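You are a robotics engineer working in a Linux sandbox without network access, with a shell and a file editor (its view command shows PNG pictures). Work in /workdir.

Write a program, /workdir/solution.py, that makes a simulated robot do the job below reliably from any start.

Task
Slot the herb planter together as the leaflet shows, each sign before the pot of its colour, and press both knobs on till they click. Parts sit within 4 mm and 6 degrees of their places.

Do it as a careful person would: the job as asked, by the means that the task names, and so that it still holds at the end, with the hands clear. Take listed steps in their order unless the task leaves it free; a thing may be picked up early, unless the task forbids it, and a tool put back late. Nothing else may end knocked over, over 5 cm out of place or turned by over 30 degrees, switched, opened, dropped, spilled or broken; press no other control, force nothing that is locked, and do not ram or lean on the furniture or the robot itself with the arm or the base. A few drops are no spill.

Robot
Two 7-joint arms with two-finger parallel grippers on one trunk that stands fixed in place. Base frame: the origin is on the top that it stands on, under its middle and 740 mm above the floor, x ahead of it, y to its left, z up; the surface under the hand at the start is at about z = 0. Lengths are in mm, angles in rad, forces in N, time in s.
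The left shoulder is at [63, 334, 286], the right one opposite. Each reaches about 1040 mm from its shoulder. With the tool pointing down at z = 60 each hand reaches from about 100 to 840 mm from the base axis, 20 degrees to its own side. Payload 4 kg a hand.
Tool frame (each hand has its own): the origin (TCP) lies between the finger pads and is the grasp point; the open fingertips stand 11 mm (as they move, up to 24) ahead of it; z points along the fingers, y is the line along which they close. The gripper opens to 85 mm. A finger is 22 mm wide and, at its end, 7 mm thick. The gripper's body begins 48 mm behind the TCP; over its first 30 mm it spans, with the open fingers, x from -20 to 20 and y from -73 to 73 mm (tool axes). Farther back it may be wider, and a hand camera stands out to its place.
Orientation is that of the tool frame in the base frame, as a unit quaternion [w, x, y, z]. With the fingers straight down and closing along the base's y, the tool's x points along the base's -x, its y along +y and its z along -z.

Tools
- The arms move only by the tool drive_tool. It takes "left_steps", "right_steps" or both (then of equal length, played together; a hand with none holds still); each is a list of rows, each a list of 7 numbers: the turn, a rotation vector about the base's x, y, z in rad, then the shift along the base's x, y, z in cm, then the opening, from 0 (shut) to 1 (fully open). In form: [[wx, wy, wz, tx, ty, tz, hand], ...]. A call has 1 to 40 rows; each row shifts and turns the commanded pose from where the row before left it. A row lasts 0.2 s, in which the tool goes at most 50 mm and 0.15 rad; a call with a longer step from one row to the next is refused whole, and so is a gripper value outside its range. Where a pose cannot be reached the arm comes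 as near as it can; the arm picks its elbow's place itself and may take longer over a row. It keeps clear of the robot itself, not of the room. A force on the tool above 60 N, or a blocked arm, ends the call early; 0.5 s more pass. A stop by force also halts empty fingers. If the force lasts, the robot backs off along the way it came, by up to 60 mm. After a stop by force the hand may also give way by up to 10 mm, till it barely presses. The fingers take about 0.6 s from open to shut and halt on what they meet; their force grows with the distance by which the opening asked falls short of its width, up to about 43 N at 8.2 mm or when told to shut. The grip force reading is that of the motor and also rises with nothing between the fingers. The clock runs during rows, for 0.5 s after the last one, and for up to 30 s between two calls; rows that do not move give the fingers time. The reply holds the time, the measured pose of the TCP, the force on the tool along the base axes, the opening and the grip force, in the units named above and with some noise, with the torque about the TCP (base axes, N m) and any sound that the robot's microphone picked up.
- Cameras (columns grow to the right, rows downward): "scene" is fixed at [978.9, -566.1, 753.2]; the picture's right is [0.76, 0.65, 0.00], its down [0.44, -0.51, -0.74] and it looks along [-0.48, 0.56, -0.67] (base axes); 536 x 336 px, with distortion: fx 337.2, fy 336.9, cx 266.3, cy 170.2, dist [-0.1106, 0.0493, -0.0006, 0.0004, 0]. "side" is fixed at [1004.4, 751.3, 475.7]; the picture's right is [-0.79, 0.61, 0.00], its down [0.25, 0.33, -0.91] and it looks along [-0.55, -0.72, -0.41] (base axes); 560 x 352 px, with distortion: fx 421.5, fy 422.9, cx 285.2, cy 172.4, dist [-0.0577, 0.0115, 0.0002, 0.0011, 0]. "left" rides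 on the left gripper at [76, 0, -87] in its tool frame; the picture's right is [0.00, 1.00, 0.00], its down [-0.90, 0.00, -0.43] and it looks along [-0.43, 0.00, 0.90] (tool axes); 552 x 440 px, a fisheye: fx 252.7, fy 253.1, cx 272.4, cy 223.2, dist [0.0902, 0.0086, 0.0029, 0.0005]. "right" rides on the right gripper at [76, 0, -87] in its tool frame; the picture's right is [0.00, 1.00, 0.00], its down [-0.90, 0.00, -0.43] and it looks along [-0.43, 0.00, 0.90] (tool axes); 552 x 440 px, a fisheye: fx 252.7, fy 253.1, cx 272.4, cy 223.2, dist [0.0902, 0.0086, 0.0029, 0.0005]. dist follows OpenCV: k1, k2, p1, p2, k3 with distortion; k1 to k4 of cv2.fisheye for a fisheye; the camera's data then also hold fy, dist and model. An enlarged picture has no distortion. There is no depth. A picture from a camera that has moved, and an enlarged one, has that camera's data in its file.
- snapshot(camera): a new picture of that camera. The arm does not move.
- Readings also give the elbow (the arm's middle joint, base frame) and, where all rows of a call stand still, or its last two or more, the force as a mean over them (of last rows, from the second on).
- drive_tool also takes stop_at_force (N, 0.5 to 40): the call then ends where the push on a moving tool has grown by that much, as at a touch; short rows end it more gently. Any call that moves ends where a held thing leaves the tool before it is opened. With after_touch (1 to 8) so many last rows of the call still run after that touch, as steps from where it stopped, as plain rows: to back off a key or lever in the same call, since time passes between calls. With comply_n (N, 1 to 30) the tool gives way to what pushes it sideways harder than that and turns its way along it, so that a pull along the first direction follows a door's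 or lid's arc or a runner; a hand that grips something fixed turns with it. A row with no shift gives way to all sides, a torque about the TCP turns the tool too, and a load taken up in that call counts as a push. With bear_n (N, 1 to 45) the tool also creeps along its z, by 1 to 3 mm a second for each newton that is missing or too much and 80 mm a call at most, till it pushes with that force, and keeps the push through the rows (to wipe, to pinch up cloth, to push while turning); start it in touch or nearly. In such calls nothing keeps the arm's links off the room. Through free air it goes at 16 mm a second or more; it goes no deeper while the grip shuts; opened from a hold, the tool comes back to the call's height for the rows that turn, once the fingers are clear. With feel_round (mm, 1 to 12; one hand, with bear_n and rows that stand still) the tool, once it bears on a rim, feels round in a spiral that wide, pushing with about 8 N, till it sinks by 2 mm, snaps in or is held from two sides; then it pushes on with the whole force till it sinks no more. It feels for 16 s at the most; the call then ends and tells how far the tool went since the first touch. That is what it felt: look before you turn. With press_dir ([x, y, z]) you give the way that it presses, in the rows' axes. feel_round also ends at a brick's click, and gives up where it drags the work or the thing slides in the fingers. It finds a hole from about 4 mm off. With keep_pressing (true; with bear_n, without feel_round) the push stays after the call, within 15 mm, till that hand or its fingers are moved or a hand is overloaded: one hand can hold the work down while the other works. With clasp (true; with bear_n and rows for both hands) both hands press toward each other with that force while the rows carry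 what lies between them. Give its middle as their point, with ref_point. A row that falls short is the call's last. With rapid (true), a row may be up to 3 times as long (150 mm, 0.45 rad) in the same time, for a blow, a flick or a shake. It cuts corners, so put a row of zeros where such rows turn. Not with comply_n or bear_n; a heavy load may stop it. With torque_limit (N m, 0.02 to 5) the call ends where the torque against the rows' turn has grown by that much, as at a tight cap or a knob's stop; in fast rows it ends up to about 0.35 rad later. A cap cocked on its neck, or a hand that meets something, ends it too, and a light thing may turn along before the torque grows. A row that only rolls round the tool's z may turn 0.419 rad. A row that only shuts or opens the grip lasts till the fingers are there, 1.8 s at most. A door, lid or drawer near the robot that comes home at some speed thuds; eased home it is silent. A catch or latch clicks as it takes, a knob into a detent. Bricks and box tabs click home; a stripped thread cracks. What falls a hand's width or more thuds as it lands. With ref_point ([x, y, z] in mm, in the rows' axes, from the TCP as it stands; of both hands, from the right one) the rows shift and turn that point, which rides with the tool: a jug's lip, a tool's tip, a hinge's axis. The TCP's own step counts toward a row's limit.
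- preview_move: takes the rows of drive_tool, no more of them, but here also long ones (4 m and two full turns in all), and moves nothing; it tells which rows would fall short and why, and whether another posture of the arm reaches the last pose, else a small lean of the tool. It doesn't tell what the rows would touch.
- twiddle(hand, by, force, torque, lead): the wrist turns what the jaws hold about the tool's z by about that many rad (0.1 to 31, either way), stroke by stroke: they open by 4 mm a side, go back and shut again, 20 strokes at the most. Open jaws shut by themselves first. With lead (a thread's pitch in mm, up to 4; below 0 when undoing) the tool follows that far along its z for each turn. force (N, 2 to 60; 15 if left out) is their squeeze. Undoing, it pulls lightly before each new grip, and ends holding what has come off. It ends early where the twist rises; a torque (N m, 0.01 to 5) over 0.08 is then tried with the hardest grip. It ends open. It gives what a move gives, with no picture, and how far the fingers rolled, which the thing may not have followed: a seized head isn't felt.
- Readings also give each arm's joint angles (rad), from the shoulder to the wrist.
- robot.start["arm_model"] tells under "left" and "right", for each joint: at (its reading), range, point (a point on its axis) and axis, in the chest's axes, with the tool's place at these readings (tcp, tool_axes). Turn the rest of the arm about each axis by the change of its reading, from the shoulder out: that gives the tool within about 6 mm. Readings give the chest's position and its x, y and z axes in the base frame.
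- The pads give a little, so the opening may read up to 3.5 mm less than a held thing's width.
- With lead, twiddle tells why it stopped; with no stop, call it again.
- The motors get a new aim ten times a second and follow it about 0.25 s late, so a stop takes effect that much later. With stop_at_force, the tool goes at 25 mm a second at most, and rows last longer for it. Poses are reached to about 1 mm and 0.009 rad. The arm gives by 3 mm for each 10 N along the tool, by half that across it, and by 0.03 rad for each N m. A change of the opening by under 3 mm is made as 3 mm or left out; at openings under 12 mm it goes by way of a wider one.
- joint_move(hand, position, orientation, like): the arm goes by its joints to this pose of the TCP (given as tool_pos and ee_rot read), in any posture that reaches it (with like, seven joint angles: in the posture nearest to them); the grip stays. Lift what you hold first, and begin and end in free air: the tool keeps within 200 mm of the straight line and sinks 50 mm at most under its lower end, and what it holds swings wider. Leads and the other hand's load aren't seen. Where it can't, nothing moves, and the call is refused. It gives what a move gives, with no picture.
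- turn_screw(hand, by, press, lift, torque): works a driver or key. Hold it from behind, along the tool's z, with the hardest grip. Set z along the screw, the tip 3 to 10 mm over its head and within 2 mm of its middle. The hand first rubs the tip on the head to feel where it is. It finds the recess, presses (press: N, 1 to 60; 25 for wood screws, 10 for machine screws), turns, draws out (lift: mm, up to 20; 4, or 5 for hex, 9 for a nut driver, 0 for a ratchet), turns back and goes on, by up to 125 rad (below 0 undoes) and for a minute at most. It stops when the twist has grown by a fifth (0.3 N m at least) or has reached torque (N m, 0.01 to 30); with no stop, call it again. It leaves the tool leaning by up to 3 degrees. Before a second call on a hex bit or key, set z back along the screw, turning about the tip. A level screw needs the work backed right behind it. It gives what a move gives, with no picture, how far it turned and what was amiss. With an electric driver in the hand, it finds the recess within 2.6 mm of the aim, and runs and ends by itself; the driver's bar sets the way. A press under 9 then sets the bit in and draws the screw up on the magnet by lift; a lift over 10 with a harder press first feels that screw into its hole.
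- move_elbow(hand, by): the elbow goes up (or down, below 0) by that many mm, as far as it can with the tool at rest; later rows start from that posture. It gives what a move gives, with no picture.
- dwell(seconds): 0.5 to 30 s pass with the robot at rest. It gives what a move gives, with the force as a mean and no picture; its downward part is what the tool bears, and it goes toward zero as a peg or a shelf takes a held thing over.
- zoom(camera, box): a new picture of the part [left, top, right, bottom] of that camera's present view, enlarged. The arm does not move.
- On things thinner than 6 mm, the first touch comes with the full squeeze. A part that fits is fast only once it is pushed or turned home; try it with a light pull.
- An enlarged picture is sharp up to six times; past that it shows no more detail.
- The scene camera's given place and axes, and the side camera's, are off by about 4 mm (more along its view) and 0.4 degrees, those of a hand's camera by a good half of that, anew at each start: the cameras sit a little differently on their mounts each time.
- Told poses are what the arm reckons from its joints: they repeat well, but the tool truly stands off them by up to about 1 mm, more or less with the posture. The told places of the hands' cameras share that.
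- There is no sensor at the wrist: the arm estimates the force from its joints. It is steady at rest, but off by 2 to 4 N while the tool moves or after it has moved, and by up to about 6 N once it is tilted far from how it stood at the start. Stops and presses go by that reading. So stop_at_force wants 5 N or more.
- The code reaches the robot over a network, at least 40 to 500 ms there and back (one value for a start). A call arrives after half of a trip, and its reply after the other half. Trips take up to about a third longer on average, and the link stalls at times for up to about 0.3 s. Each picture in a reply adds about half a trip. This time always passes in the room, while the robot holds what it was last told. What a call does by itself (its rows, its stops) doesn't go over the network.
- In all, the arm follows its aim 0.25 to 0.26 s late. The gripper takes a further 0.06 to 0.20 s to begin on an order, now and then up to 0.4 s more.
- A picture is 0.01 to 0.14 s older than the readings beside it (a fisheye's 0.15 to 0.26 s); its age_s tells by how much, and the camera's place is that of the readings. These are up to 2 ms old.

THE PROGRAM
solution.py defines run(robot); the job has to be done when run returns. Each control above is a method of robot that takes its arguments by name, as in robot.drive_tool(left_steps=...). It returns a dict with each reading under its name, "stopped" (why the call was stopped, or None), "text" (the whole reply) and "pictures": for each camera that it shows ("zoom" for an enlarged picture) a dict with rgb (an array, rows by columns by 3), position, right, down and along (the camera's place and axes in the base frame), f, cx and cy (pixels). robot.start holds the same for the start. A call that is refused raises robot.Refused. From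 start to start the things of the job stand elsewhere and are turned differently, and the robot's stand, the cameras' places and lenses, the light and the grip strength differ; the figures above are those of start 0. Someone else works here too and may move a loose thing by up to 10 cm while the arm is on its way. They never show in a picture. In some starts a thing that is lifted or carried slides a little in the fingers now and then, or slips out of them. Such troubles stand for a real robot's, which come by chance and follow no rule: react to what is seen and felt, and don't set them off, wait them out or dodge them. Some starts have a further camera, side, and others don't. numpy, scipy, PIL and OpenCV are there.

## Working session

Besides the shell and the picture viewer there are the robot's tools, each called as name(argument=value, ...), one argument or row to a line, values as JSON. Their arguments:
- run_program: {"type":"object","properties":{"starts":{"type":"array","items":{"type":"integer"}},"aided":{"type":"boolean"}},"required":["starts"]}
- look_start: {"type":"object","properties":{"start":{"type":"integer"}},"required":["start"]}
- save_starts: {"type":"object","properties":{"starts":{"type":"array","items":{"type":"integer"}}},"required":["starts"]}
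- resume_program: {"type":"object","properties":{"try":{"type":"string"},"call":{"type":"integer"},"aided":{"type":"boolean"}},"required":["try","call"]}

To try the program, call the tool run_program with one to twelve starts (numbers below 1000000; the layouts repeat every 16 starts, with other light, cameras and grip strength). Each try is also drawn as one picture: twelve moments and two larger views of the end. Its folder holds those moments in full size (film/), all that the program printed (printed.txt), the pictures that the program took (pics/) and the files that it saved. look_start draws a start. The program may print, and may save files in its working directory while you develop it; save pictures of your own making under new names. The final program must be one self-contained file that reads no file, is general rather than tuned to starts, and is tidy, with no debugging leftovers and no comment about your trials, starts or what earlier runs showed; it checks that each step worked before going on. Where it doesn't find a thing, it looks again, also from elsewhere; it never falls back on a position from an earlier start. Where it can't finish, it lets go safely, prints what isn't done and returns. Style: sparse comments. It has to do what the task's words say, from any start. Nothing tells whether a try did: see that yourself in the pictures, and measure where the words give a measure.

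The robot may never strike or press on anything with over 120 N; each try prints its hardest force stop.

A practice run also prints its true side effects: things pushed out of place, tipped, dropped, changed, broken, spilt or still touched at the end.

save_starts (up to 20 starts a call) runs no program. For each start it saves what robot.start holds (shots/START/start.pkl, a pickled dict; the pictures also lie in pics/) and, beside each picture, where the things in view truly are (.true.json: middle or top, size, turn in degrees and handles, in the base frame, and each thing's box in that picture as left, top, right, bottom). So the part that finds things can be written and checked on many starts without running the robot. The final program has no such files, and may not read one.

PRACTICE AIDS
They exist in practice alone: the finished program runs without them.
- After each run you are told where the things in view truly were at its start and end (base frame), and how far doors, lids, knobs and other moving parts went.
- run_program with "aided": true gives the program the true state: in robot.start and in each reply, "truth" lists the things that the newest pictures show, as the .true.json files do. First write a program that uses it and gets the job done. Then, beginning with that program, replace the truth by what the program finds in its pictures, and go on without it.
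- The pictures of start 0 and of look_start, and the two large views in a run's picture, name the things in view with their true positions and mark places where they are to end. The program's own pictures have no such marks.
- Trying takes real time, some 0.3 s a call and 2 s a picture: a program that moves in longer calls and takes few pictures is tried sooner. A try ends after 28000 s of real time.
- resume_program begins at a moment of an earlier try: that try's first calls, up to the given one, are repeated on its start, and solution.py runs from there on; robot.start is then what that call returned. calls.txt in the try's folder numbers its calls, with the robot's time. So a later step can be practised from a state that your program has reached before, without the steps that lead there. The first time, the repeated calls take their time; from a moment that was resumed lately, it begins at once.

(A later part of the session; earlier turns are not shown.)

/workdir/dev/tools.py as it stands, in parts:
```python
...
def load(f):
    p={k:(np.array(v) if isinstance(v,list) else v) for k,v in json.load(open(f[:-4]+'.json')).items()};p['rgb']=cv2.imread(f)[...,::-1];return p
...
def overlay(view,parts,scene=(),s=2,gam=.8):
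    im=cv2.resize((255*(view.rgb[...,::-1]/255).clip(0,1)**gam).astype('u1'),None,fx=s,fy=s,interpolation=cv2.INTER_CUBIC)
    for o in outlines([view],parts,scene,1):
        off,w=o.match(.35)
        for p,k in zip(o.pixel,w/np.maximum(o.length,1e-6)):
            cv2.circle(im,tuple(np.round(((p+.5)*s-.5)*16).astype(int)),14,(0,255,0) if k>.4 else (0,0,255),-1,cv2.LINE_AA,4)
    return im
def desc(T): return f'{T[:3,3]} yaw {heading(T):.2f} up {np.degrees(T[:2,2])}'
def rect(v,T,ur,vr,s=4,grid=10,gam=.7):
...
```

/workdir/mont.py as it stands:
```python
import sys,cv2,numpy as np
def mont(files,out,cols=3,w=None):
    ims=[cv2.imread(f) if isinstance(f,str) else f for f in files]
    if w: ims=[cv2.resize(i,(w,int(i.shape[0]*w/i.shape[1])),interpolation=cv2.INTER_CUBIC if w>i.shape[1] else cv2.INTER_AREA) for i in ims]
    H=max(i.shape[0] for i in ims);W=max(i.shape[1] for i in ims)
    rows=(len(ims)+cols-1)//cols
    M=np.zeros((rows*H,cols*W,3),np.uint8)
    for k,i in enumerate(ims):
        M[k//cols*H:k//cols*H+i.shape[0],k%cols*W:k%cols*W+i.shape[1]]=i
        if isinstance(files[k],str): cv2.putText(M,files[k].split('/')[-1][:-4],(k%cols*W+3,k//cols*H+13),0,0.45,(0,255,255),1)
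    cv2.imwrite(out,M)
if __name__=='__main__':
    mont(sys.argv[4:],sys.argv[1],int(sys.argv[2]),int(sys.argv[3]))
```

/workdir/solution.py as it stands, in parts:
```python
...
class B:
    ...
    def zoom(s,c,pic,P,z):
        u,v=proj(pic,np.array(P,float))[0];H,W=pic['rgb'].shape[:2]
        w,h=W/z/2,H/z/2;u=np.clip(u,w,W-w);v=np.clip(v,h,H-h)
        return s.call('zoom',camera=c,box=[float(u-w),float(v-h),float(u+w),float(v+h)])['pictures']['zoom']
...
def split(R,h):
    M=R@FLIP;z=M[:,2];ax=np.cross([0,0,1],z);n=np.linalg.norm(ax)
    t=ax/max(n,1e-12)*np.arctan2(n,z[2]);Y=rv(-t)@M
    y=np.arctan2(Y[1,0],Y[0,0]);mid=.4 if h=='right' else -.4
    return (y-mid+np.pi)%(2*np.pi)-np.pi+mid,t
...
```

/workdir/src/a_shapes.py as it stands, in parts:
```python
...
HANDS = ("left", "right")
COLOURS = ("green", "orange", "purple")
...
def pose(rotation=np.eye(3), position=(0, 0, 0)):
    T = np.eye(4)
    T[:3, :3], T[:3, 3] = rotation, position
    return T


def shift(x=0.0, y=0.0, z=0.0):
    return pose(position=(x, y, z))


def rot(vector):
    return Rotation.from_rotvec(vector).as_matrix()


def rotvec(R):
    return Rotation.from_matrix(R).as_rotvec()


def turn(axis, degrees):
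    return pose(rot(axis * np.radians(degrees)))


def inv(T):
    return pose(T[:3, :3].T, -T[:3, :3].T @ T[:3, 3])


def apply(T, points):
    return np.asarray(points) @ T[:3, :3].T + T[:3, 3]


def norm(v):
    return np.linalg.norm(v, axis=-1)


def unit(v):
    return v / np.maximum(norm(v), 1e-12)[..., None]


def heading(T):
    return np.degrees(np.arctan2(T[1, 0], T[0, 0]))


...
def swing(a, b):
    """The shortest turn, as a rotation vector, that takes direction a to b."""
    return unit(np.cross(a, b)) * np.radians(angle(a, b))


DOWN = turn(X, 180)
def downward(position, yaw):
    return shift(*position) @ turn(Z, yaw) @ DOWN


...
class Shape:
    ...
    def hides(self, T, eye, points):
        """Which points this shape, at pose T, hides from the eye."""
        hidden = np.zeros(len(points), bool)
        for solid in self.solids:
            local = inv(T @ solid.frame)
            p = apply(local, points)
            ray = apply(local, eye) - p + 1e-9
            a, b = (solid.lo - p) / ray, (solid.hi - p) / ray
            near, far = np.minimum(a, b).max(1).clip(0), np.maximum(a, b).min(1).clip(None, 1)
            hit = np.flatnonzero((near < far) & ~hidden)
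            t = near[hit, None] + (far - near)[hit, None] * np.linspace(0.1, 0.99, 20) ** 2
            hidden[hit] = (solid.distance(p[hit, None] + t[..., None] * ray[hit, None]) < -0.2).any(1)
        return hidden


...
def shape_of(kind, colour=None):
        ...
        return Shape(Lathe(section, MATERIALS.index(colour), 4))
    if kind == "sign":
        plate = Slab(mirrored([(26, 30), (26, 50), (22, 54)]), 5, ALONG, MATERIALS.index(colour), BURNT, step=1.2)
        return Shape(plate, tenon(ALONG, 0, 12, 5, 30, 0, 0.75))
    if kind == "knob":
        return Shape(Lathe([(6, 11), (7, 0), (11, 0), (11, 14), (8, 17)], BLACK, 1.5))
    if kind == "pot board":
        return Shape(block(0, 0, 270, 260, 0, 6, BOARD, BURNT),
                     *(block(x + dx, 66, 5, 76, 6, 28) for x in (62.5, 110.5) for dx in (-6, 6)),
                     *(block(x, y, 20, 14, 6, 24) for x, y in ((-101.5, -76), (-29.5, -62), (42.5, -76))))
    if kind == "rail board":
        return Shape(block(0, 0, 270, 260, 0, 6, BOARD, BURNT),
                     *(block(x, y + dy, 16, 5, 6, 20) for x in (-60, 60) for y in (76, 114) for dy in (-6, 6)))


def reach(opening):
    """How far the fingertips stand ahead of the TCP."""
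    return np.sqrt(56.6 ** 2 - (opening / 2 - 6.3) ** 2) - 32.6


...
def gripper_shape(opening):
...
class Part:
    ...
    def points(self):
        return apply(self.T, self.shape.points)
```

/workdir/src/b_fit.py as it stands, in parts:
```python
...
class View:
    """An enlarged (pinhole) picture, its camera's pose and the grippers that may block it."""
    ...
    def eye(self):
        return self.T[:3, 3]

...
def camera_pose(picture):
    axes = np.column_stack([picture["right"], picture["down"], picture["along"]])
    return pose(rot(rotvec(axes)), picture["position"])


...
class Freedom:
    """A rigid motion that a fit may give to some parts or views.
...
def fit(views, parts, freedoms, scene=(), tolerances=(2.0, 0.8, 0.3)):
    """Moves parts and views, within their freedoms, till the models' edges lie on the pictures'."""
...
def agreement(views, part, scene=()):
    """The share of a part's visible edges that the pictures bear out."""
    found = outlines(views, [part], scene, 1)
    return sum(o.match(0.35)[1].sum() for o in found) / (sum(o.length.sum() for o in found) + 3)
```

View /tmp/a.png

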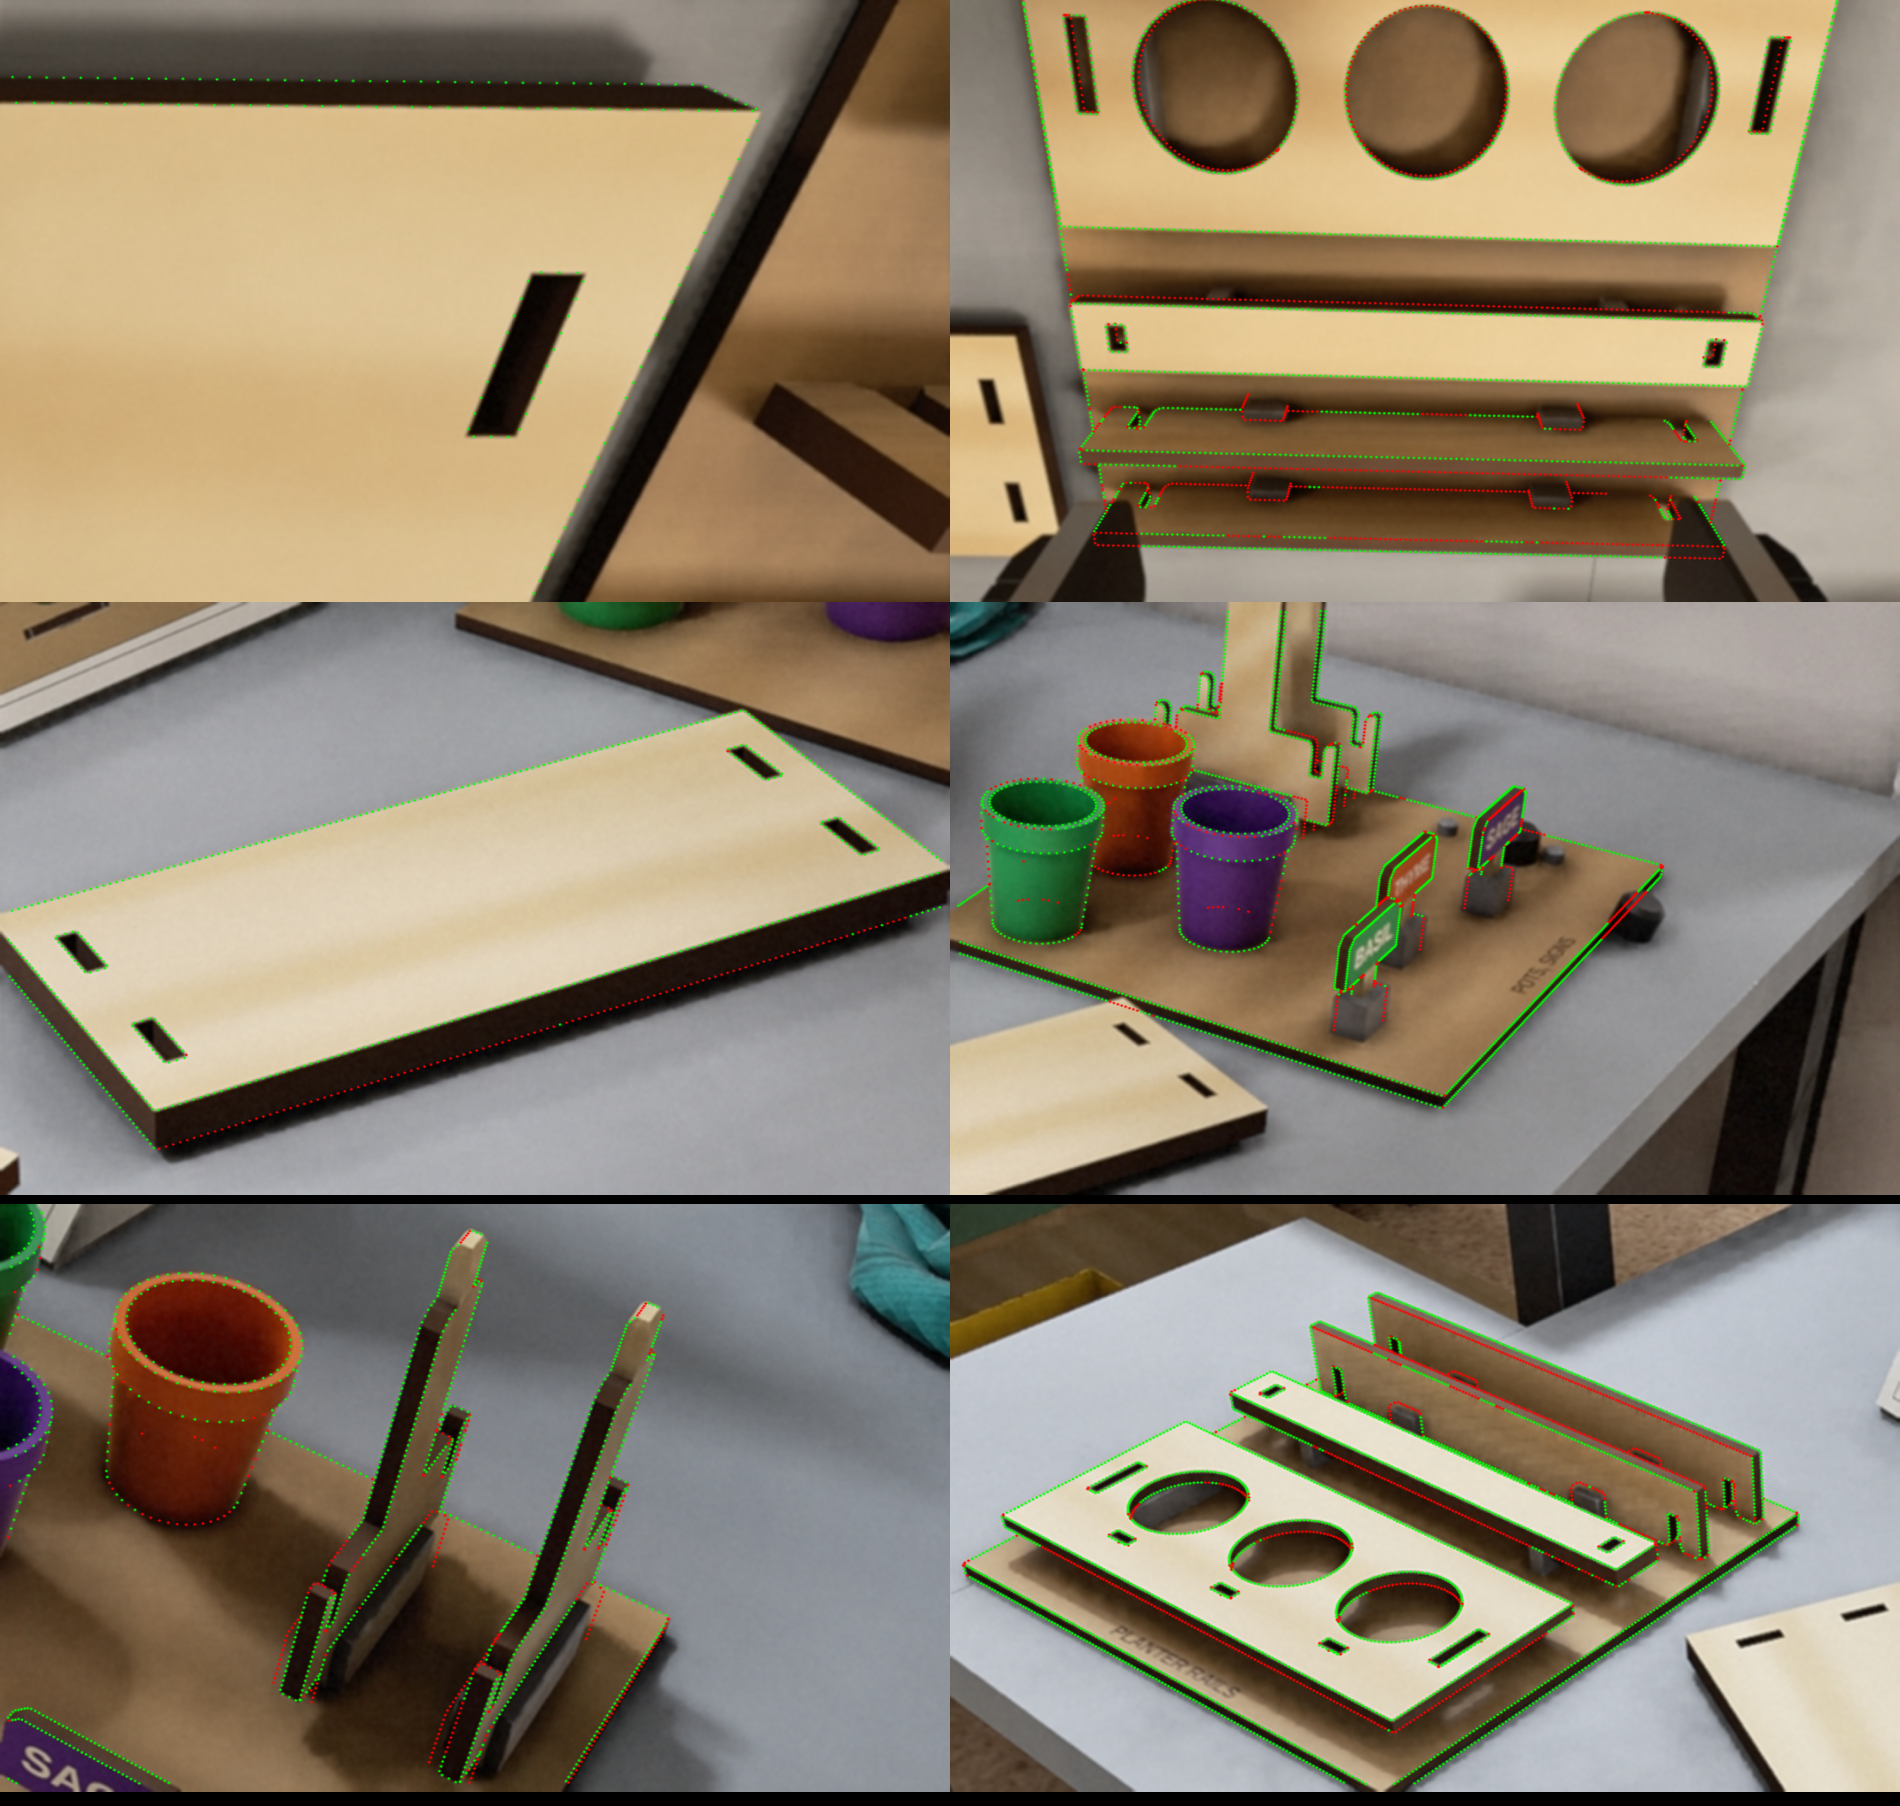

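```bash
cd /workdir; df -h . /tmp | cat; sed -i 's/block(x + dx, 66, 5, 76, 6, 28) for x in (62.5, 110.5) for dx in (-6, 6)/block(x + dx, 66, 4, 70, 6, 28) for x in (62.5, 110.5) for dx in (-5.5, 5.5)/; s/block(x, y, 20, 14, 6, 24)/block(x, y, 20, 14, 6, 24)/; s/np.linspace(0.1, 0.99, 20) \*\* 2/np.linspace(0.1, 0.99, 32) ** 2/' src/a_shapes.py
cat > src/c_rig.py <<'E'
# ---------------------------------------------------------------- the robot

class Trouble(Exception):
    """A step did not work out."""


def other(hand):
    return HANDS[hand == "left"]


def yaw_and_lean(T):
    upright = T @ DOWN
    lean = swing(Z, upright[:3, 2])
    return np.radians(heading(pose(rot(-lean)) @ upright)), lean


def lens_pixels(lens, points):
    """Where points, given in a camera's own axes, fall in its plain picture."""
    k, radius = lens.get("dist", np.zeros(4)), norm(points[:, :2])
    theta = np.arctan2(radius, points[:, 2])
    t = theta.clip(0, 1.3) if lens.get("model") == "fisheye" else np.tan(theta.clip(0, 0.9))
    flat = unit(points[:, :2]) * (t * (1 + k[0] * t ** 2 + k[1] * t ** 4))[:, None]
    return flat * (lens["f"], lens.get("fy", lens["f"])) + (lens["cx"], lens["cy"])


class Rig:
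    def __init__(self, robot):
        self.robot, self.state = robot, robot.start
        self.lenses = robot.start["pictures"]
        self.fixed = [name for name in self.lenses if name not in HANDS]
        self.mount = {name: np.eye(4) for name in self.lenses}
        self.bracket = {hand: inv(self.tool(hand)) @ camera_pose(self.lenses[hand]) for hand in HANDS}
        self.aim = {hand: self.tool(hand) for hand in HANDS}
        self.jaws = {hand: min(85.0, self.opening(hand)) for hand in HANDS}

    def tool(self, hand):
        w, *xyz = self.state[f"{hand}_ee_rot"]
        return pose(Rotation.from_quat([*xyz, w]).as_matrix(), self.state[f"{hand}_tool_pos"])

    def opening(self, hand):
        return self.state[f"{hand}_opening"]

    def force(self, hand):
        return np.array(self.state[f"{hand}_wrist_force"])

    def heard(self, word):
        return word in self.state["text"].lower()

    def wrist_middle(self, hand):
        """The tool's yaw at which the last joint is in the middle of its range."""
        last = self.state[f"{hand}_joint angles"][6]
        return yaw_and_lean(self.aim[hand])[0] + (last if hand == "left" else -last)

    def path(self, hand, goals, speed):
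        """Row by row poses through the goals, easing in and out and turning the way the wrist allows."""
        middle, poses = self.wrist_middle(hand), [self.aim[hand]]
        yaw, lean = yaw_and_lean(poses[0])
        for goal in goals:
            start = poses[-1][:3, 3]
            new_yaw, new_lean = yaw_and_lean(goal)
            new_yaw = (new_yaw - middle + np.pi) % (2 * np.pi) - np.pi + middle
            rows = max(norm(goal[:3, 3] - start) / (0.2 * speed), (abs(new_yaw - yaw) + norm(new_lean - lean)) / 0.145)
            pace = np.r_[0.3, 0.7, np.ones(max(0, int(np.ceil(rows - 2)))), 0.7, 0.3] if rows > 0.3 else np.ones(1)
            for s in np.cumsum(pace) / pace.sum():
                R = rot(lean + s * (new_lean - lean)) @ rot(Z * (yaw + s * (new_yaw - yaw)))
                poses.append(pose(R, start + s * (goal[:3, 3] - start)) @ DOWN)
            yaw, lean = new_yaw, new_lean
        return poses[1:]

    def drive(self, hand, poses, **options):
        """Plays the poses; tells whether all were played."""
        for first in range(0, len(poses), 40):
            chunk = [self.aim[hand], *poses[first:first + 40]]
            rows = [np.r_[rotvec(b[:3, :3] @ a[:3, :3].T), (b - a)[:3, 3] / 10, self.jaws[hand] / 85].round(6).tolist()
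                    for a, b in zip(chunk, chunk[1:])]
            self.state = self.robot.drive_tool(**{f"{hand}_steps": rows}, **options)
            aim, here = chunk[-1], self.tool(hand)
            twist, offset = rotvec(here[:3, :3] @ aim[:3, :3].T), (here - aim)[:3, 3]
            if self.state["stopped"] or "bear_n" in options or norm(twist) > 0.1 or norm(offset) > 20:
                self.aim[hand] = here
            elif norm(self.force(hand)) < 5:
                share = 1.0 if norm(offset) > 2.5 else 0.2
                self.aim[hand] = pose(rot(share * twist) @ aim[:3, :3], aim[:3, 3] + share * offset)
            else:
                self.aim[hand] = aim
            if self.state["stopped"]:
                return False
        return True

    def move(self, hand, *goals, speed=200):
        done = self.drive(hand, self.path(hand, goals, speed) + [goals[-1]])
        miss = inv(goals[-1]) @ self.tool(hand)
        if not done or norm(miss[:3, 3]) > 5 or norm(rotvec(miss[:3, :3])) > 0.05:
            raise Trouble(f"the {hand} hand did not get where it was sent")

    def creep(self, hand, goal, force, speed=25):
        """Moves till the goal or a touch; tells whether the way was free."""
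        return self.drive(hand, self.path(hand, [goal], speed), stop_at_force=force)

    def grip(self, hand, opening):
        self.jaws[hand] = float(np.clip(opening, 0, 85))
        self.drive(hand, [self.aim[hand]] * 2)

    def view(self, camera, points, margin=12):
        """An enlarged picture of the points, or None if they are out of the camera's sight."""
        lens = self.lenses[camera]
        told = self.tool(camera) @ self.bracket[camera] if camera in HANDS else camera_pose(lens)
        local = apply(inv(told @ self.mount[camera]), np.atleast_2d(points))
        pixels, pad = lens_pixels(lens, local), (margin * lens["f"] / norm(local))[:, None]
        size = np.array(lens["rgb"].shape[1::-1])
        lo, hi = (pixels - pad).min(0).clip(0, size), (pixels + pad).max(0).clip(0, size)
        if (hi - lo).min() < 4:
            return None
        aspect = np.ones(2) if camera in HANDS else size / size[0]
        half = np.minimum(aspect * max(((hi - lo) / aspect).max(), size[0] / 7), size) / 2
        centre = ((lo + hi) / 2).clip(half, size - half)
        reply = self.robot.zoom(camera=camera, box=np.r_[centre - half, centre + half].round(1).tolist())
        grippers = [(gripper_shape(round(self.opening(hand))), self.tool(hand)) for hand in HANDS]
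        return View(camera, reply["pictures"]["zoom"], self.mount[camera], grippers)

    def views(self, cameras, points, margin=12):
        return [v for v in (self.view(camera, points, margin) for camera in cameras) if v]


E
cat > dev/v1.py <<'E'
POT_BOARD={"panel":[(62.5,66,6),(110.5,66,6)],"pot":[(-97.5,90,6),(-9.5,90,6),(-53.5,14,6)],"sign":[(-101.5,-76,6),(-29.5,-62,6),(42.5,-76,6)]}
# fingertip place in the part's frame, tool yaw, width, spare opening, travel from first entry
GRIPS={"panel":((0,0,90),90,6,18,11),"rail":((18,0,10),0,6,16,36),"deck":((34,6,-8),90,19,16,97),"pot":((0,0,50),0,56,14,48),
       "sign":((0,0,36),0,5,14,30),"bar":((18,0,-7),0,26,12,19),"knob":((0,0,3),0,22,14,10)}
PARK={"left":downward((430,370,320),30),"right":downward((430,-330,320),30)}
def desc(T): return f'{T[:3,3]} yaw {heading(T):.2f} up {np.degrees(T[:2,2])}'
def dd(D): return f'{D[:3,3]} {np.degrees(rotvec(D[:3,:3]))}'
class Job:
    def __init__(s,robot):
        s.rig=Rig(robot);P=Part
        s.floor=P('floor');s.panels=[P('panel'),P('panel')];s.rails=[P('rail'),P('rail')];s.deck=P('deck');s.bar=P('bar')
        s.pots=[P('pot',c) for c in COLOURS];s.signs=[P('sign',c) for c in COLOURS];s.knobs=[P('knob'),P('knob')]
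        s.all=[s.floor,s.panels[0],s.rails[0],s.panels[1],s.rails[1],s.deck,s.bar,s.pots[0],s.signs[0],s.pots[1],s.signs[1],s.pots[2],s.signs[2],*s.knobs]
        s.order=[*s.panels,*s.rails,s.deck,*s.pots,*s.signs,s.bar,*s.knobs]
        seats=[(-110,0,7),(110,0,7),(0,41,24),(0,-41,24),(0,0,60),(-68,6,18),(0,6,18),(68,6,18),(-68,-31,36),(0,-31,36),(68,-31,36),(0,0,138),(-110,0,147),(110,0,147)]
        for p,c in zip(s.order,seats):p.seat=shift(*c)
        s.floor.seat=np.eye(4);s.built=[s.floor]
    def true(s,p):
        t=s.rig.state['truth'][s.all.index(p)]
        return shift(*t['centre'])@turn(Z,t['yaw'])@shift(z=-p.shape.middle[2]),t['tilt']
    def refresh(s,p):
        T,tilt=s.true(p)
        if p.T is None or norm(apply(T,p.shape.middle)-p.middle)>3:
            if p.T is not None: print('   MOVED',p.name,apply(T,p.shape.middle)-p.middle,tilt)
            p.T=T;return True
    def calibrate(s):
        r=s.rig;allv=[];fr=[];c=s.floor.middle
        for h,yaws in(('right',(100,20,-60)),('left',(60,-20,-100))):
            r.move(other(h),shift(z=max(0,320-r.aim[other(h)][2,3]))@r.aim[other(h)],PARK[other(h)]);vs=[]
            r.move(h,downward((c[0],c[1],300),yaws[0]))
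            for y in yaws:
                r.move(h,downward((c[0],c[1],130),y)@shift(x=-15))
                v=[w for x in(-70,70) for w in r.views([h],apply(s.floor.T,(x,0,18)),75)];vs+=v
                fr.append(Freedom(v,.02,.15))
            fr+=[Freedom(vs,.25,2.5),Freedom(vs,.05,.5,s.floor.T.copy())];allv+=vs
        r.move('left',downward((c[0],c[1],300),0),PARK['left'])
        for v in r.views(r.fixed,s.floor.points,30): fr.append(Freedom([v],.4,4));allv.append(v)
        fr.append(Freedom([s.floor],(0,0,2),(4,4,0)))
        fit(allv,[s.floor],fr,s.all,(6,3,1,.3))
        for f in fr:
            if f.spread[3]>2 and isinstance(f.members[0],View):
                cam=f.members[0].camera;r.mount[cam]=pose(rot(f.total[:3]),f.total[3:]);print(cam,dd(r.mount[cam]),(r.bracket[cam]@r.mount[cam])[:3,3] if cam in HANDS else '')
        print('floor',desc(s.floor.T),np.array([agreement([v],s.floor,s.all) for v in allv]))
    def mates(s,p):
        k=p.kind;x,y,z=p.seat[:3,3]
        if k=='panel': return [(0,u,0) for u in(-24,24)],[apply(s.floor.T,(x,u,18)) for u in(-24,24)]
        if k=='rail': return [(u,0,0) for u in(-110,110)],[apply(q.T,(0,y,53)) for q in s.panels]
        if k in('deck','bar'): return [(u,0,0) for u in(-110,110)],[apply(q.T,(0,0,150)) for q in s.panels]
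        if k in('pot','sign'): return [(0,0,0)],[apply(s.deck.T,(x,y,6))]
        return [(0,0,0)],[apply(s.panels[int(x>0)].T,(0,0,150))]
    def entry(s,p):
        a,b=map(np.array,s.mates(p));yaw=heading(s.floor.T)
        if len(a)>1: yaw=np.degrees(np.arctan2(*(b[1]-b[0])[1::-1])-np.arctan2(*(a[1]-a[0])[1::-1]))
        return shift(*b.mean(0))@turn(Z,yaw)
    def gauge(s,h,p,held=True):
        r=s.rig;old=s.floor.T.copy();s.refresh(s.floor)
        flat=shift(*s.floor.T[:2,3])@turn(Z,heading(s.floor.T))
        for q in s.built: q.T=flat@inv(old)@q.T if q.kind=='panel' else flat@q.seat
        if held: s.refresh(p)
        a,b=s.mates(p);pts=np.vstack([p.points,b])
        own=r.views([h],pts,25)+[v for m in (b if p.kind!='panel' else [np.array(b)]) for v in r.views([h],m,35)]
        far=r.views(r.fixed,np.vstack([pts,s.floor.points]),10)
        fr=[Freedom([v],.03,.7) for v in far]+[Freedom(s.built,(.1,.1,1),(2,2,.7),flat)]
        for q in s.built[1:]:
            fr.append(Freedom([q],(.1,1,.3),(.2,.2,.1),q.T@shift(z=11)) if q.kind=='panel' else Freedom([q],(.5 if q.kind!='deck' else .05,.05,.2),(.4,.4,.1)))
        ps=s.built+[p]*held
        if held: fr.append(Freedom([p],2,2,r.tool(h)))
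        fit(own+far,ps,fr,s.all)
        print('   ag',np.array([agreement([v],p,s.all) for v in own+far]))
        dbg(p.name,own+far,ps,s.all)
    def do(s,p):
        r=s.rig;h='right' if p.kind in('rail','deck','bar') else 'left';print('==',p.name,r.state['t'],NCALL[0])
        if norm((r.tool(other(h))-PARK[other(h)])[:3,3])>20: r.move(other(h),shift(z=300-r.aim[other(h)][2,3])@r.aim[other(h)],PARK[other(h)])
        tip,yaw,w,spare,travel=GRIPS[p.kind]
        G=downward(tip,-yaw)@shift(z=-reach(w))
        r.jaws[h]=w+spare
        for k in range(3):
            s.refresh(p)
            if p.kind in('pot','knob'): p.T=shift(*p.T[:3,3])@turn(Z,90 if p.kind=='knob' else 45)
            if s.true(p)[1]>30 or (s.true(p)[1]>8 and p.kind!='knob'): raise Trouble('tipped')
            over=p.T@G;over[2,3]=p.points[:,2].max()+50
            hi=lambda T:shift(z=max(0,240-T[2,3]))@T
            r.move(h,hi(r.aim[h]),hi(over),over)
            if not s.refresh(p):break
        own=r.views([h],p.points,15);far=r.views(r.fixed,p.points,30)
        fit(own+far,[p],[Freedom([v],.1,1.5) for v in far]+[Freedom([p],(15,15,0) if p.kind=='knob' else (.5,.5,2),(2,2,.7),p.T@shift(z=p.shape.middle[2]))],s.all,(3,2,.8,.3))
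        print('   pick',desc(p.T),'true',s.true(p)[0][:3,3],s.true(p)[1],np.array([agreement([v],p,s.all) for v in own+far]));dbg('pick '+p.name,own+far,[p],s.all)
        T=p.T@G;r.move(h,T@shift(z=-(p.shape.hi[2]-tip[2]+8)),speed=100)
        if not r.creep(h,T,8): print('   touched',r.force(h),(r.tool(h)-T)[:3,3])
        r.grip(h,0);H=inv(r.tool(h))@p.T;print('   grip',r.opening(h),r.force(h))
        r.move(h,shift(z=25)@r.aim[h],speed=40)
        r.move(h,shift(z=185-25-p.T[2,3])@r.aim[h],speed=120)
        def held():
            if abs(r.opening(h)-w)>3: raise Trouble('lost')
            p.T=r.tool(h)@H
        held()
        if s.refresh(p): H=inv(r.tool(h))@p.T
        s.refresh(s.floor)
        E=s.entry(p);r.move(h,shift(z=185-E[2,3])@E@inv(H),speed=120);held()
        if s.refresh(p): H=inv(r.tool(h))@p.T
        for up in(25,4):
            r.move(h,shift(z=up)@E@inv(H),speed=80);held();s.gauge(h,p);H0=H;H=inv(r.tool(h))@p.T;E0=E;E=s.entry(p)
            if p.kind in('pot','knob'): H=H@turn(Z,heading(E)-heading(p.T))
            print('   dH',dd(inv(H0)@H),'dE',dd(inv(E0)@E))
        a=np.array(s.mates(p)[0])
        for k in range(6):
            D=inv(shift(z=3)@E)@r.tool(h)@H;err=np.abs(apply(D,a)-a)[:,:2].max()
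            if err<.5:break
            goal=shift(z=3)@E@inv(H)
            if k: goal=pose(goal[:3,:3],r.aim[h][:3,3]-.6*E[:3,:3]@D[:3,3])
            r.move(h,goal)
        print('   aligned',k,err)
        early=10.5 if p.kind=='sign' else 0
        z=(r.tool(h)@H)[2,3]-E[2,3]
        ok=r.creep(h,shift(z=-(z+travel-early+(0 if early else 3)))@r.aim[h],8,speed=15)
        left=(r.tool(h)@H)[2,3]-E[2,3]+travel
        print('   in',ok,round(left,1),r.force(h))
        if p.kind=='knob':
            for F in(15,30,45):
                r.drive(h,[r.aim[h]]*6,bear_n=F);print('   press',F,round((r.tool(h)@H)[2,3]-E[2,3]+travel,1),r.force(h),r.heard('click'),r.state['stopped'])
                if r.heard('click'):print(r.state['text']);break
            r.drive(h,[shift(z=.3*r.force(h)[2]*0)@r.aim[h]]);print('   after',r.force(h))
        r.grip(h,w+(6 if p.kind=='sign' else 10));r.move(h,shift(z=p.shape.hi[2]-tip[2]+25)@r.aim[h],speed=80)
        p.T=s.floor.T@p.seat;s.built.append(p)
        print('   true seat',dd(inv(s.true(s.floor)[0]@p.seat)@s.true(p)[0]),s.true(p)[1])
        if left>early+3 and p.kind!='knob': raise Trouble('stuck')
def run(robot):
    j=Job(robot)
    for p in j.all:j.refresh(p)
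    j.calibrate()
    for p in j.order:
        for k in range(3):
            try: j.do(p);break
            except Trouble as e:
                print('TROUBLE',e)
                if str(e)!='lost': return
E
cat > dev/hooks.py <<'E'
import pickle,time,traceback,builtins
np.set_printoptions(precision=2,suppress=True,linewidth=170)
NCALL=[0];LOG=[];DBG=[];_out=open('out.txt','w')
def print(*a,**k): builtins.print(*a,**k,file=_out,flush=True)
_vi=View.__init__
def _init(self,camera,picture,mount,grippers):
    _vi(self,camera,picture,mount,grippers);self.n=NCALL[0]
View.__init__=_init
def dbg(tag,views,parts,scene):
    DBG.append((tag,NCALL[0],[(v.n,v.camera,v.T.copy()) for v in views],[(p.kind,p.colour,p.T.copy(),p in parts) for p in dict.fromkeys([*parts,*scene]) if p.T is not None]))
class Spy:
    def __init__(s,r):
        s._r=r;s.start=r.start;s.Refused=r.Refused;LOG.append((0,'start',{},{a:b for a,b in r.start.items() if a!='pictures'}))
    def __getattr__(s,name):
        def f(**k):
            r=getattr(s._r,name)(**k);NCALL[0]+=1
            LOG.append((NCALL[0],name,k,{a:b for a,b in r.items() if a!='pictures'}));return r
        return f
_run=run
def run(robot):
    t=time.time();c=time.process_time()
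    try:_run(Spy(robot))
    except BaseException:
        print(traceback.format_exc());raise
    finally:
        pickle.dump(LOG,open('log.pkl','wb'));pickle.dump(DBG,open('dbg.pkl','wb'))
        builtins.print('real %.0f s cpu %.0f s'%(time.time()-t,time.process_time()-c),open('out.txt').read().strip().split('\n')[-1])
E
cat >> dev/tools.py <<'E'
class Run:
    def __init__(s,n):
        s.dir=glob.glob(f'/workdir/runs/{int(n):03d}_*')[0];s.log=pickle.load(open(s.dir+'/log.pkl','rb'));s.dbg=pickle.load(open(s.dir+'/dbg.pkl','rb'))
        fs=sorted(glob.glob(s.dir+'/pics/*_zoom.png'),key=lambda f:int(os.path.basename(f).split('_')[0]))
        s.files=dict(zip([l[0] for l in s.log if l[1]=='zoom'],fs))
    def state(s,n): return next(l[3] for l in s.log[n::-1] if 'left_tool_pos' in l[3])
    def tool(s,n,h):
        st=s.state(n);w,*q=st[h+'_ee_rot'];return pose(Rotation.from_quat([*q,w]).as_matrix(),st[h+'_tool_pos'])
    def view(s,n,T=None):
        st=s.state(n);v=View(s.log[n][2]['camera'],load(s.files[n]),np.eye(4),[(gripper_shape(round(st[h+'_opening'])),s.tool(n,h)) for h in HANDS]);v.n=n
        if T is not None:v.T=T.copy()
        return v
    def case(s,i):
        tag,n,vs,ps=s.dbg[i];views=[s.view(k,T) for k,c,T in vs];scene=[];parts=[]
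        for kind,col,T,a in ps:
            p=Part(kind,col);p.T=T.copy();scene.append(p)
            if a:parts.append(p)
        return views,parts,scene
    def show(s,idx,out='/tmp/a.png',cols=4,w=490):
        ims=[]
        for i in idx:
            views,parts,scene=s.case(i)
            for v in views:
                im=overlay(v,parts,scene);cv2.putText(im,f'{i} {s.dbg[i][0]} {v.camera} {v.n}',(5,28),0,1,(0,255,255),2);ims.append(im)
        mont(ims,out,cols,w)
E
cat src/[abc]*.py dev/v1.py dev/hooks.py > solution.py
```

```text
Filesystem      Size  Used Avail Use% Mounted on
/dev/vda        252G  1.6G   80G   2% /
/dev/vda        252G  1.6G   80G   2% /
```

run_program(
  starts=[2],
  aided=true,
)

```text
start 2: the program ran to its end; ended at 337 s after 215 calls; force stops 0; side effects: none; picture: runs/009_start2/film.png
truly, at the start (base frame, mm): planter floor middle [501.0, 40.0, 9.0], turned 80.0 degrees; end panel middle [480.0, 388.0, 81.0], turned 91.0 degrees; side rail middle [500.0, -265.0, 24.0], turned 91.0 degrees; end panel middle [478.0, 436.0, 81.0], turned 91.0 degrees; side rail middle [462.0, -266.0, 24.0], turned 91.0 degrees; planter deck middle [635.0, -263.0, 23.0], turned 91.0 degrees; handle bar middle [543.0, -265.0, 25.0], turned 91.0 degrees; herb pot middle [460.0, 228.0, 37.0], turned 91.0 degrees; basil sign middle [626.0, 228.0, 33.0], turned 91.0 degrees; herb pot middle [457.0, 316.0, 37.0], turned 91.0 degrees; thyme sign middle [610.0, 300.0, 33.0], turned 91.0 degrees; herb pot middle [534.0, 274.0, 37.0], turned 91.0 degrees; sage sign middle [622.0, 372.0, 33.0], turned 91.0 degrees; locking knob middle [572.0, 395.0, 15.0], turned 176.0 degrees; locking knob middle [650.0, 457.0, 15.0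], turned 1.0 degrees; planter leaflet middle [236.0, 33.0, 133.0], turned 77.0 degrees
truly, at the end (base frame, mm): planter floor middle [501.0, 40.0, 9.0], turned 80.0 degrees; end panel middle [481.0, -68.0, 82.0], turned 80.0 degrees; side rail middle [460.0, 47.0, 42.0], turned 80.0 degrees; end panel middle [521.0, 148.0, 82.0], turned 80.0 degrees; side rail middle [541.0, 33.0, 42.0], turned 80.0 degrees; planter deck middle [501.0, 39.0, 63.0], turned 80.0 degrees; handle bar middle [544.0, -265.0, 25.0], turned 91.0 degrees; herb pot middle [482.0, -27.0, 49.0], turned 128.0 degrees; basil sign middle [626.0, 228.0, 33.0], turned 91.0 degrees; herb pot middle [495.0, 40.0, 49.0], turned 131.0 degrees; thyme sign middle [610.0, 300.0, 33.0], turned 91.0 degrees; herb pot middle [514.0, 193.0, 37.0], turned 121.0 degrees; sage sign middle [622.0, 372.0, 33.0], turned 91.0 degrees; locking knob middle [572.0, 395.0, 15.0], turned 176.0 degrees; locking knob middle [650.0, 457.0, 15.0], turned 1.0 degrees; pot board middle [547.0, 328.0, 14.0], turned 91.0 degrees
real 397 s cpu 7 s TROUBLE the left hand did not get where it was sent
```

```bash
cd /workdir; d=$(ls -d runs/* | tail -1); cat $d/out.txt | sed 's/  */ /g'; du -sh $d; ls $d/pics | wc -l
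```

```text
right [-0.18 -1.91 0.25] [-0.01 0.02 0. ] [ 76.31 -1.13 -86.06]
left [-0.77 1. 6.78] [0.26 0.16 0. ] [ 72.12 -1.49 -81.75]
scene [-0.81 -1.49 7.58] [ 0.12 -0.19 0.24] 
side [ 0.63 -1.65 8.92] [-0.2 0.08 -0.02] 
floor [501.33 39.28 -3. ] yaw 79.53 up [ 0. -0.] [0.95 0.91 0.78 0.77 0.89 0.96 0.94 0.89 0.77 0.79 0.88 0.96 0.69 0.72]
== panel 45.1 25
 pick [479.35 387.94 4.24] yaw 91.52 up [0.21 0.05] true [480. 388. 6.] 0 [0.76 0.77 0.8 ]
 grip 6.0 [-1.4 -0.1 6.9]
 ag [0.63 0.91 0.7 0.7 ]
 dH [ 0.4 -0.23 0.03] [-0.35 -0.24 0.21] dE [-0.1 0.56 0.95] [ 0. 0. -0.04]
 ag [0.59 0.86 0.76 0.69]
 dH [ 0.29 -0.16 -0.12] [-0.04 -0.07 -0. ] dE [ 0. 0.09 -0.22] [ 0. 0. -0.03]
 aligned 0 0.4831903006317192
 in True 0.2 [-2. 1. 6.1]
 true seat [0.17 0.94 3. ] [0. 0. 0.] 0
== panel 81.7 48
 pick [478.08 436.03 3.99] yaw 91.34 up [ 0.21 -0.02] true [478. 436. 6.] 0 [0.77 0.56 0.8 ]
 grip 6.0 [-0.6 -0.5 0. ]
 ag [0.63 0.91 0.86 0.77]
 dH [-0.76 0.08 -0.89] [-0.2 -0.11 0.29] dE [ 0.07 0.52 -0.24] [0. 0. 0.23]
 ag [0.64 0.85 0.83 0.81]
 dH [ 0.15 -0.05 0.9 ] [-0.03 0.02 0. ] dE [ 0.06 -0.2 0.1 ] [ 0. 0. -0.01]
 aligned 2 0.2658273571220555
 in True 0.4 [-2.1 -0.3 7.6]
 true seat [-0.17 -0.94 3. ] [0. 0. 0.] 0
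== rail 119.8 73
 pick [ 501.13 -263.91 5.75] yaw 90.89 up [ 0.32 -0.02] true [ 500. -265. 6.] 0 [0.47 0.58 0.52]
 grip 6.0 [-1.9 1.4 1.3]
 MOVED rail [-1.34 -1.15 -4.32] 3
 ag [0.49 0.28 0.81 0.33 0.16]
 dH [-1.52 -1.74 1.31] [-1.83 -0.83 -1.11] dE [-0.3 -1.79 -0.61] [ 0. 0. -0.05]
 ag [0.66 0.16 0.89 0.49 0.2 ]
 dH [ 0.65 -1.37 -2.46] [ 0.01 -1.13 0.71] dE [ 0.2 0.14 -0.6 ] [ 0. 0. -0.01]
 aligned 2 0.14159183105791914
 in False 2.5 [-0.4 0.7 1.4]
 true seat [0.76 0.77 3. ] [0. 0. 0.] 0
== rail 161.0 101
 pick [ 463.26 -264.89 5.71] yaw 90.90 up [0.36 0.69] true [ 462. -266. 6.] 0 [0.54 0.71 0.3 ]
 grip 6.0 [-1.9 -0.4 2.4]
 MOVED rail [-0.42 -0.73 -4.01] 3
 ag [0.62 0.38 0.84 0.68 0.57]
 dH [ 0.51 -2.57 -1.68] [-1.03 -2.49 -0.13] dE [-0.03 0.19 0.57] [0. 0. 0.02]
 ag [0.65 0.23 0.88 0.85 0.78]
 dH [-1.76 1.53 -1.28] [ 1.85 -0.13 0.06] dE [-0.17 0.14 -0.2 ] [ 0. 0. -0.07]
 aligned 1 0.23939898005387442
 in True -0.5 [-2.2 -0.1 4.8]
 true seat [ 0.23 -0.59 3. ] [0. 0. 0.] 0
== deck 198.2 127
 pick [ 637.08 -263.77 16.97] yaw 90.95 up [-0.01 -0.01] true [ 636. -263. 20.] 0 [0.67 0.6 0.76]
 grip 18.8 [-0.9 1.5 0.1]
 MOVED deck [-0.45 0.55 3.71] 0
 ag [0.69 0.93 0.88 0.72 0.8 ]
 dH [-1.25 -1.61 -3.05] [ 0.45 -0.04 -0.23] dE [-0.26 -0.45 0.15] [0. 0. 0.06]
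 MOVED deck [-1.4 1.74 2.59] 0
 ag [0.67 0.89 0.93 0.69 0.81]
 dH [ 0.07 -0.34 -0.03] [-0.06 -0.06 -0.02] dE [-0.06 -0.03 -0.46] [ 0. 0. -0.05]
 aligned 4 0.42210032244494045
 in True 0.7 [-1.8 -0.4 4.3]
 true seat [-0.17 0.98 3. ] [0. 0. 0.] 0
== green pot 242.0 156
 pick [459.5 227.21 3.88] yaw 43.24 up [0.22 0.2 ] true [460. 228. 6.] 0 [0.7 0.63 0.85]
 grip 55.9 [-1.6 0.2 3.1]
 ag [0.65 0.7 0.71 0.53]
 dH [-0.17 -0.68 -0.68] [0.04 0.09 0.2 ] dE [0.3 2.49 0.78] [ 0. 0. -0.09]
 ag [0.68 0.71 0.74 0.67]
 dH [0.23 0.01 0.07] [ 0.04 0. -0.01] dE [-0.11 -0.13 -0.3 ] [ 0. 0. -0.01]
 aligned 2 0.3446581925883758
 in False 0.2 [ 0.3 -0.1 0. ]
 true seat [-0.3 1.25 3. ] [ 0. 0. 48.] 0
== orange pot 283.5 182
 pick [457.17 315.26 3.89] yaw 42.65 up [0.35 0.14] true [457. 316. 6.] 0 [0.71 0.68 0.75]
 grip 55.6 [-0.8 -0.6 -0.1]
 ag [0.67 0.63 0.57 0.55]
 dH [-0.47 0.02 -0.31] [ 0.1 0.19 -0.12] dE [ 0.03 0.25 -0.29] [ 0. 0. -0.05]
 ag [0.66 0.63 0.61 0.56]
 dH [ 0.3 -0.14 0.4 ] [-0.1 -0.16 -0.13] dE [ 0.1 -0.26 0.21] [0. 0. 0.03]
 aligned 0 0.46331820147842384
 in False 1.4 [-1.4 -0.5 0.3]
 true seat [-0.06 0.08 3. ] [ 0. 0. 51.] 0
== purple pot 318.8 205
 pick [534.19 273.24 3.6 ] yaw 45.30 up [0.25 0.14] true [534. 274. 6.] 0 [0.73 0.52 0.79]
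 grip 55.9 [-1.1 -1.2 0.1]
TROUBLE the left hand did not get where it was sent
41M	runs/009_start2
208
```

```bash
cd /workdir; cat > dev/log.py <<'E'
# usage: log.py RUN FROM TO hand truth-index
exec(open('/workdir/dev/tools.py').read())
r=Run(sys.argv[1]);h=sys.argv[4];i=int(sys.argv[5]) if len(sys.argv)>5 else None
for n,name,k,s in r.log[int(sys.argv[2]):int(sys.argv[3])+1]:
    if name=='zoom':continue
    t=s['truth'][i] if i is not None and 'truth' in s else None
    print(n,len(k.get(h+'_steps',[])),s['t'],s[h+'_tool_pos'],round(heading(r.tool(n,h))),'F',s[h+'_wrist_force'],s[h+'_opening'],t and (t['centre'],t['yaw'],t['tilt']),(s['stopped'] or '')[:70],s[h+'_joint angles'] if len(sys.argv)>6 else '')
E
python3 dev/log.py 9 73 101 right 2 | sed 's/\.0//g'; python3 dev/log.py 9 204 220 left 11 q| sed 's/\.0//g'
```

```text
73 0 119.8 [429.7, -329.9, 319.6] 30 F [-0.9, 0.1, 1.3] 85.2 ([500, -265, 24], 91, 0)  
74 0 123.5 [429.7, -329.9, 319.7] 30 F [-1, 0.1, 1.4] 85.2 ([500, -265, 24], 91, 0)  
75 18 128.2 [499.4, -247, 91.5] 91 F [-0.4, 0.9, 1.8] 22.1 ([500, -265, 24], 91, 0)  
79 5 130.9 [501.7, -244.9, 73.7] 91 F [-0.8, 1.2, 1.7] 22.1 ([500, -265, 24], 91, 0)  
80 9 133.4 [501.2, -245.5, 38.5] 91 F [-1, 1.3, 1.2] 22.1 ([500, -265, 24], 91, 0)  
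81 2 135 [500.7, -245.4, 38.5] 91 F [-1.9, 1.4, 1.3] 6 ([501, -265, 24], 91, 0)  
82 7 137.1 [501.5, -245.2, 64.1] 91 F [-1, 0, -0.2] 6 ([501, -265, 49], 91, 0)  
83 10 139.8 [501, -245.2, 218.8] 91 F [0.1, -0.3, 0] 6 ([501, -265, 204], 91, 0)  
84 17 144 [463.4, 65.4, 217.1] 80 F [-0.7, -0.7, 0.9] 6 ([459, 46, 198], 80, 3)  
85 10 146.6 [465.1, 66, 118.3] 79 F [-0.8, 1, 0.1] 6 ([461, 46, 99], 80, 3)  
91 5 149.9 [466.1, 67.8, 95.7] 80 F [-1, -0.3, 0.9] 6 ([462, 48, 77], 80, 3)  
97 2 152.6 [465.7, 68.8, 96.6] 80 F [-1.4, -0.3, 0.4] 6 ([461, 48, 78], 79, 2)  
98 2 153.7 [464.9, 68.3, 96.7] 80 F [-1.4, -0.1, 0.7] 6 ([460, 48, 78], 80, 2)  
99 16 157.7 [464.9, 68, 60.3] 80 F [-0.4, 0.7, 1.4] 6 ([460, 48, 42], 80, 2) stopped in row 16 (right hand): the force on the tool changed by as mu 
100 2 159 [464.9, 68, 60.3] 80 F [-0.9, 0.5, 1.4] 16.1 ([460, 48, 42], 80, 0)  
101 7 161 [464.9, 68.2, 111] 80 F [-0.7, 0, 0.5] 16.1 ([460, 48, 42], 80, 0)  
204 2 316.9 [494.9, 41, 86.2] 79 F [-1.1, -0.7, -0.4] 66.5 ([534, 274, 37], 91, 0)  [0.311, 0.792, -0.466, 1.527, 0.412, 0.92, -2.293]
205 6 318.8 [494.9, 40.6, 123.2] 79 F [-1.4, -0.5, -1] 66.5 ([534, 274, 37], 91, 0)  [0.305, 0.738, -0.48, 1.491, 0.375, 104, -2.265]
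206 20 323.4 [534, 273.5, 117.4] 45 F [-1.9, -1.4, -0.5] 70.3 ([534, 274, 37], 91, 0)  [-0.265, 0.693, -0.613, 1.669, 0.483, 0.927, -1.316]
210 5 326 [534.9, 273.1, 92.7] 45 F [-1.5, -1.8, 0.8] 70.3 ([534, 274, 37], 91, 0)  [-0.246, 0.737, -0.585, 1.679, 0.501, 0.885, -1.33]
211 6 327.8 [534.4, 273.3, 72.9] 45 F [-1.5, -1.5, -0.6] 70.3 ([534, 274, 37], 91, 0)  [-0.23, 0.764, -0.559, 1.696, 0.52, 0.836, -1.346]
212 2 329.8 [534.5, 273.4, 73.3] 45 F [-1.1, -1.2, 0.1] 55.9 ([535, 274, 37], 91, 0)  [-0.23, 0.764, -0.557, 1.696, 0.517, 0.836, -1.347]
213 7 331.9 [534.7, 273, 98.1] 45 F [-2.1, 0.3, -0.2] 55.9 ([535, 273, 62], 91, 0)  [-0.241, 0.724, -0.576, 1.676, 0.483, 0.892, -1.321]
214 10 334.6 [534.6, 273, 253.9] 45 F [-1.1, -0.8, -0.2] 55.9 ([535, 273, 218], 91, 0)  [-0.304, 0.541, -0.693, 1.436, 0.349, 1.293, -1.206]
215 11 336.5 [517.3, 169.6, 254.2] 67 F [-0.2, -1.2, -1.1] 0 ([514, 193, 37], 121, 0) stopped in row 7 (left hand): the held thing left the tool; the comman [-031, 0.536, -0.607, 1.414, 0.311, 1.293, -1.763]
```

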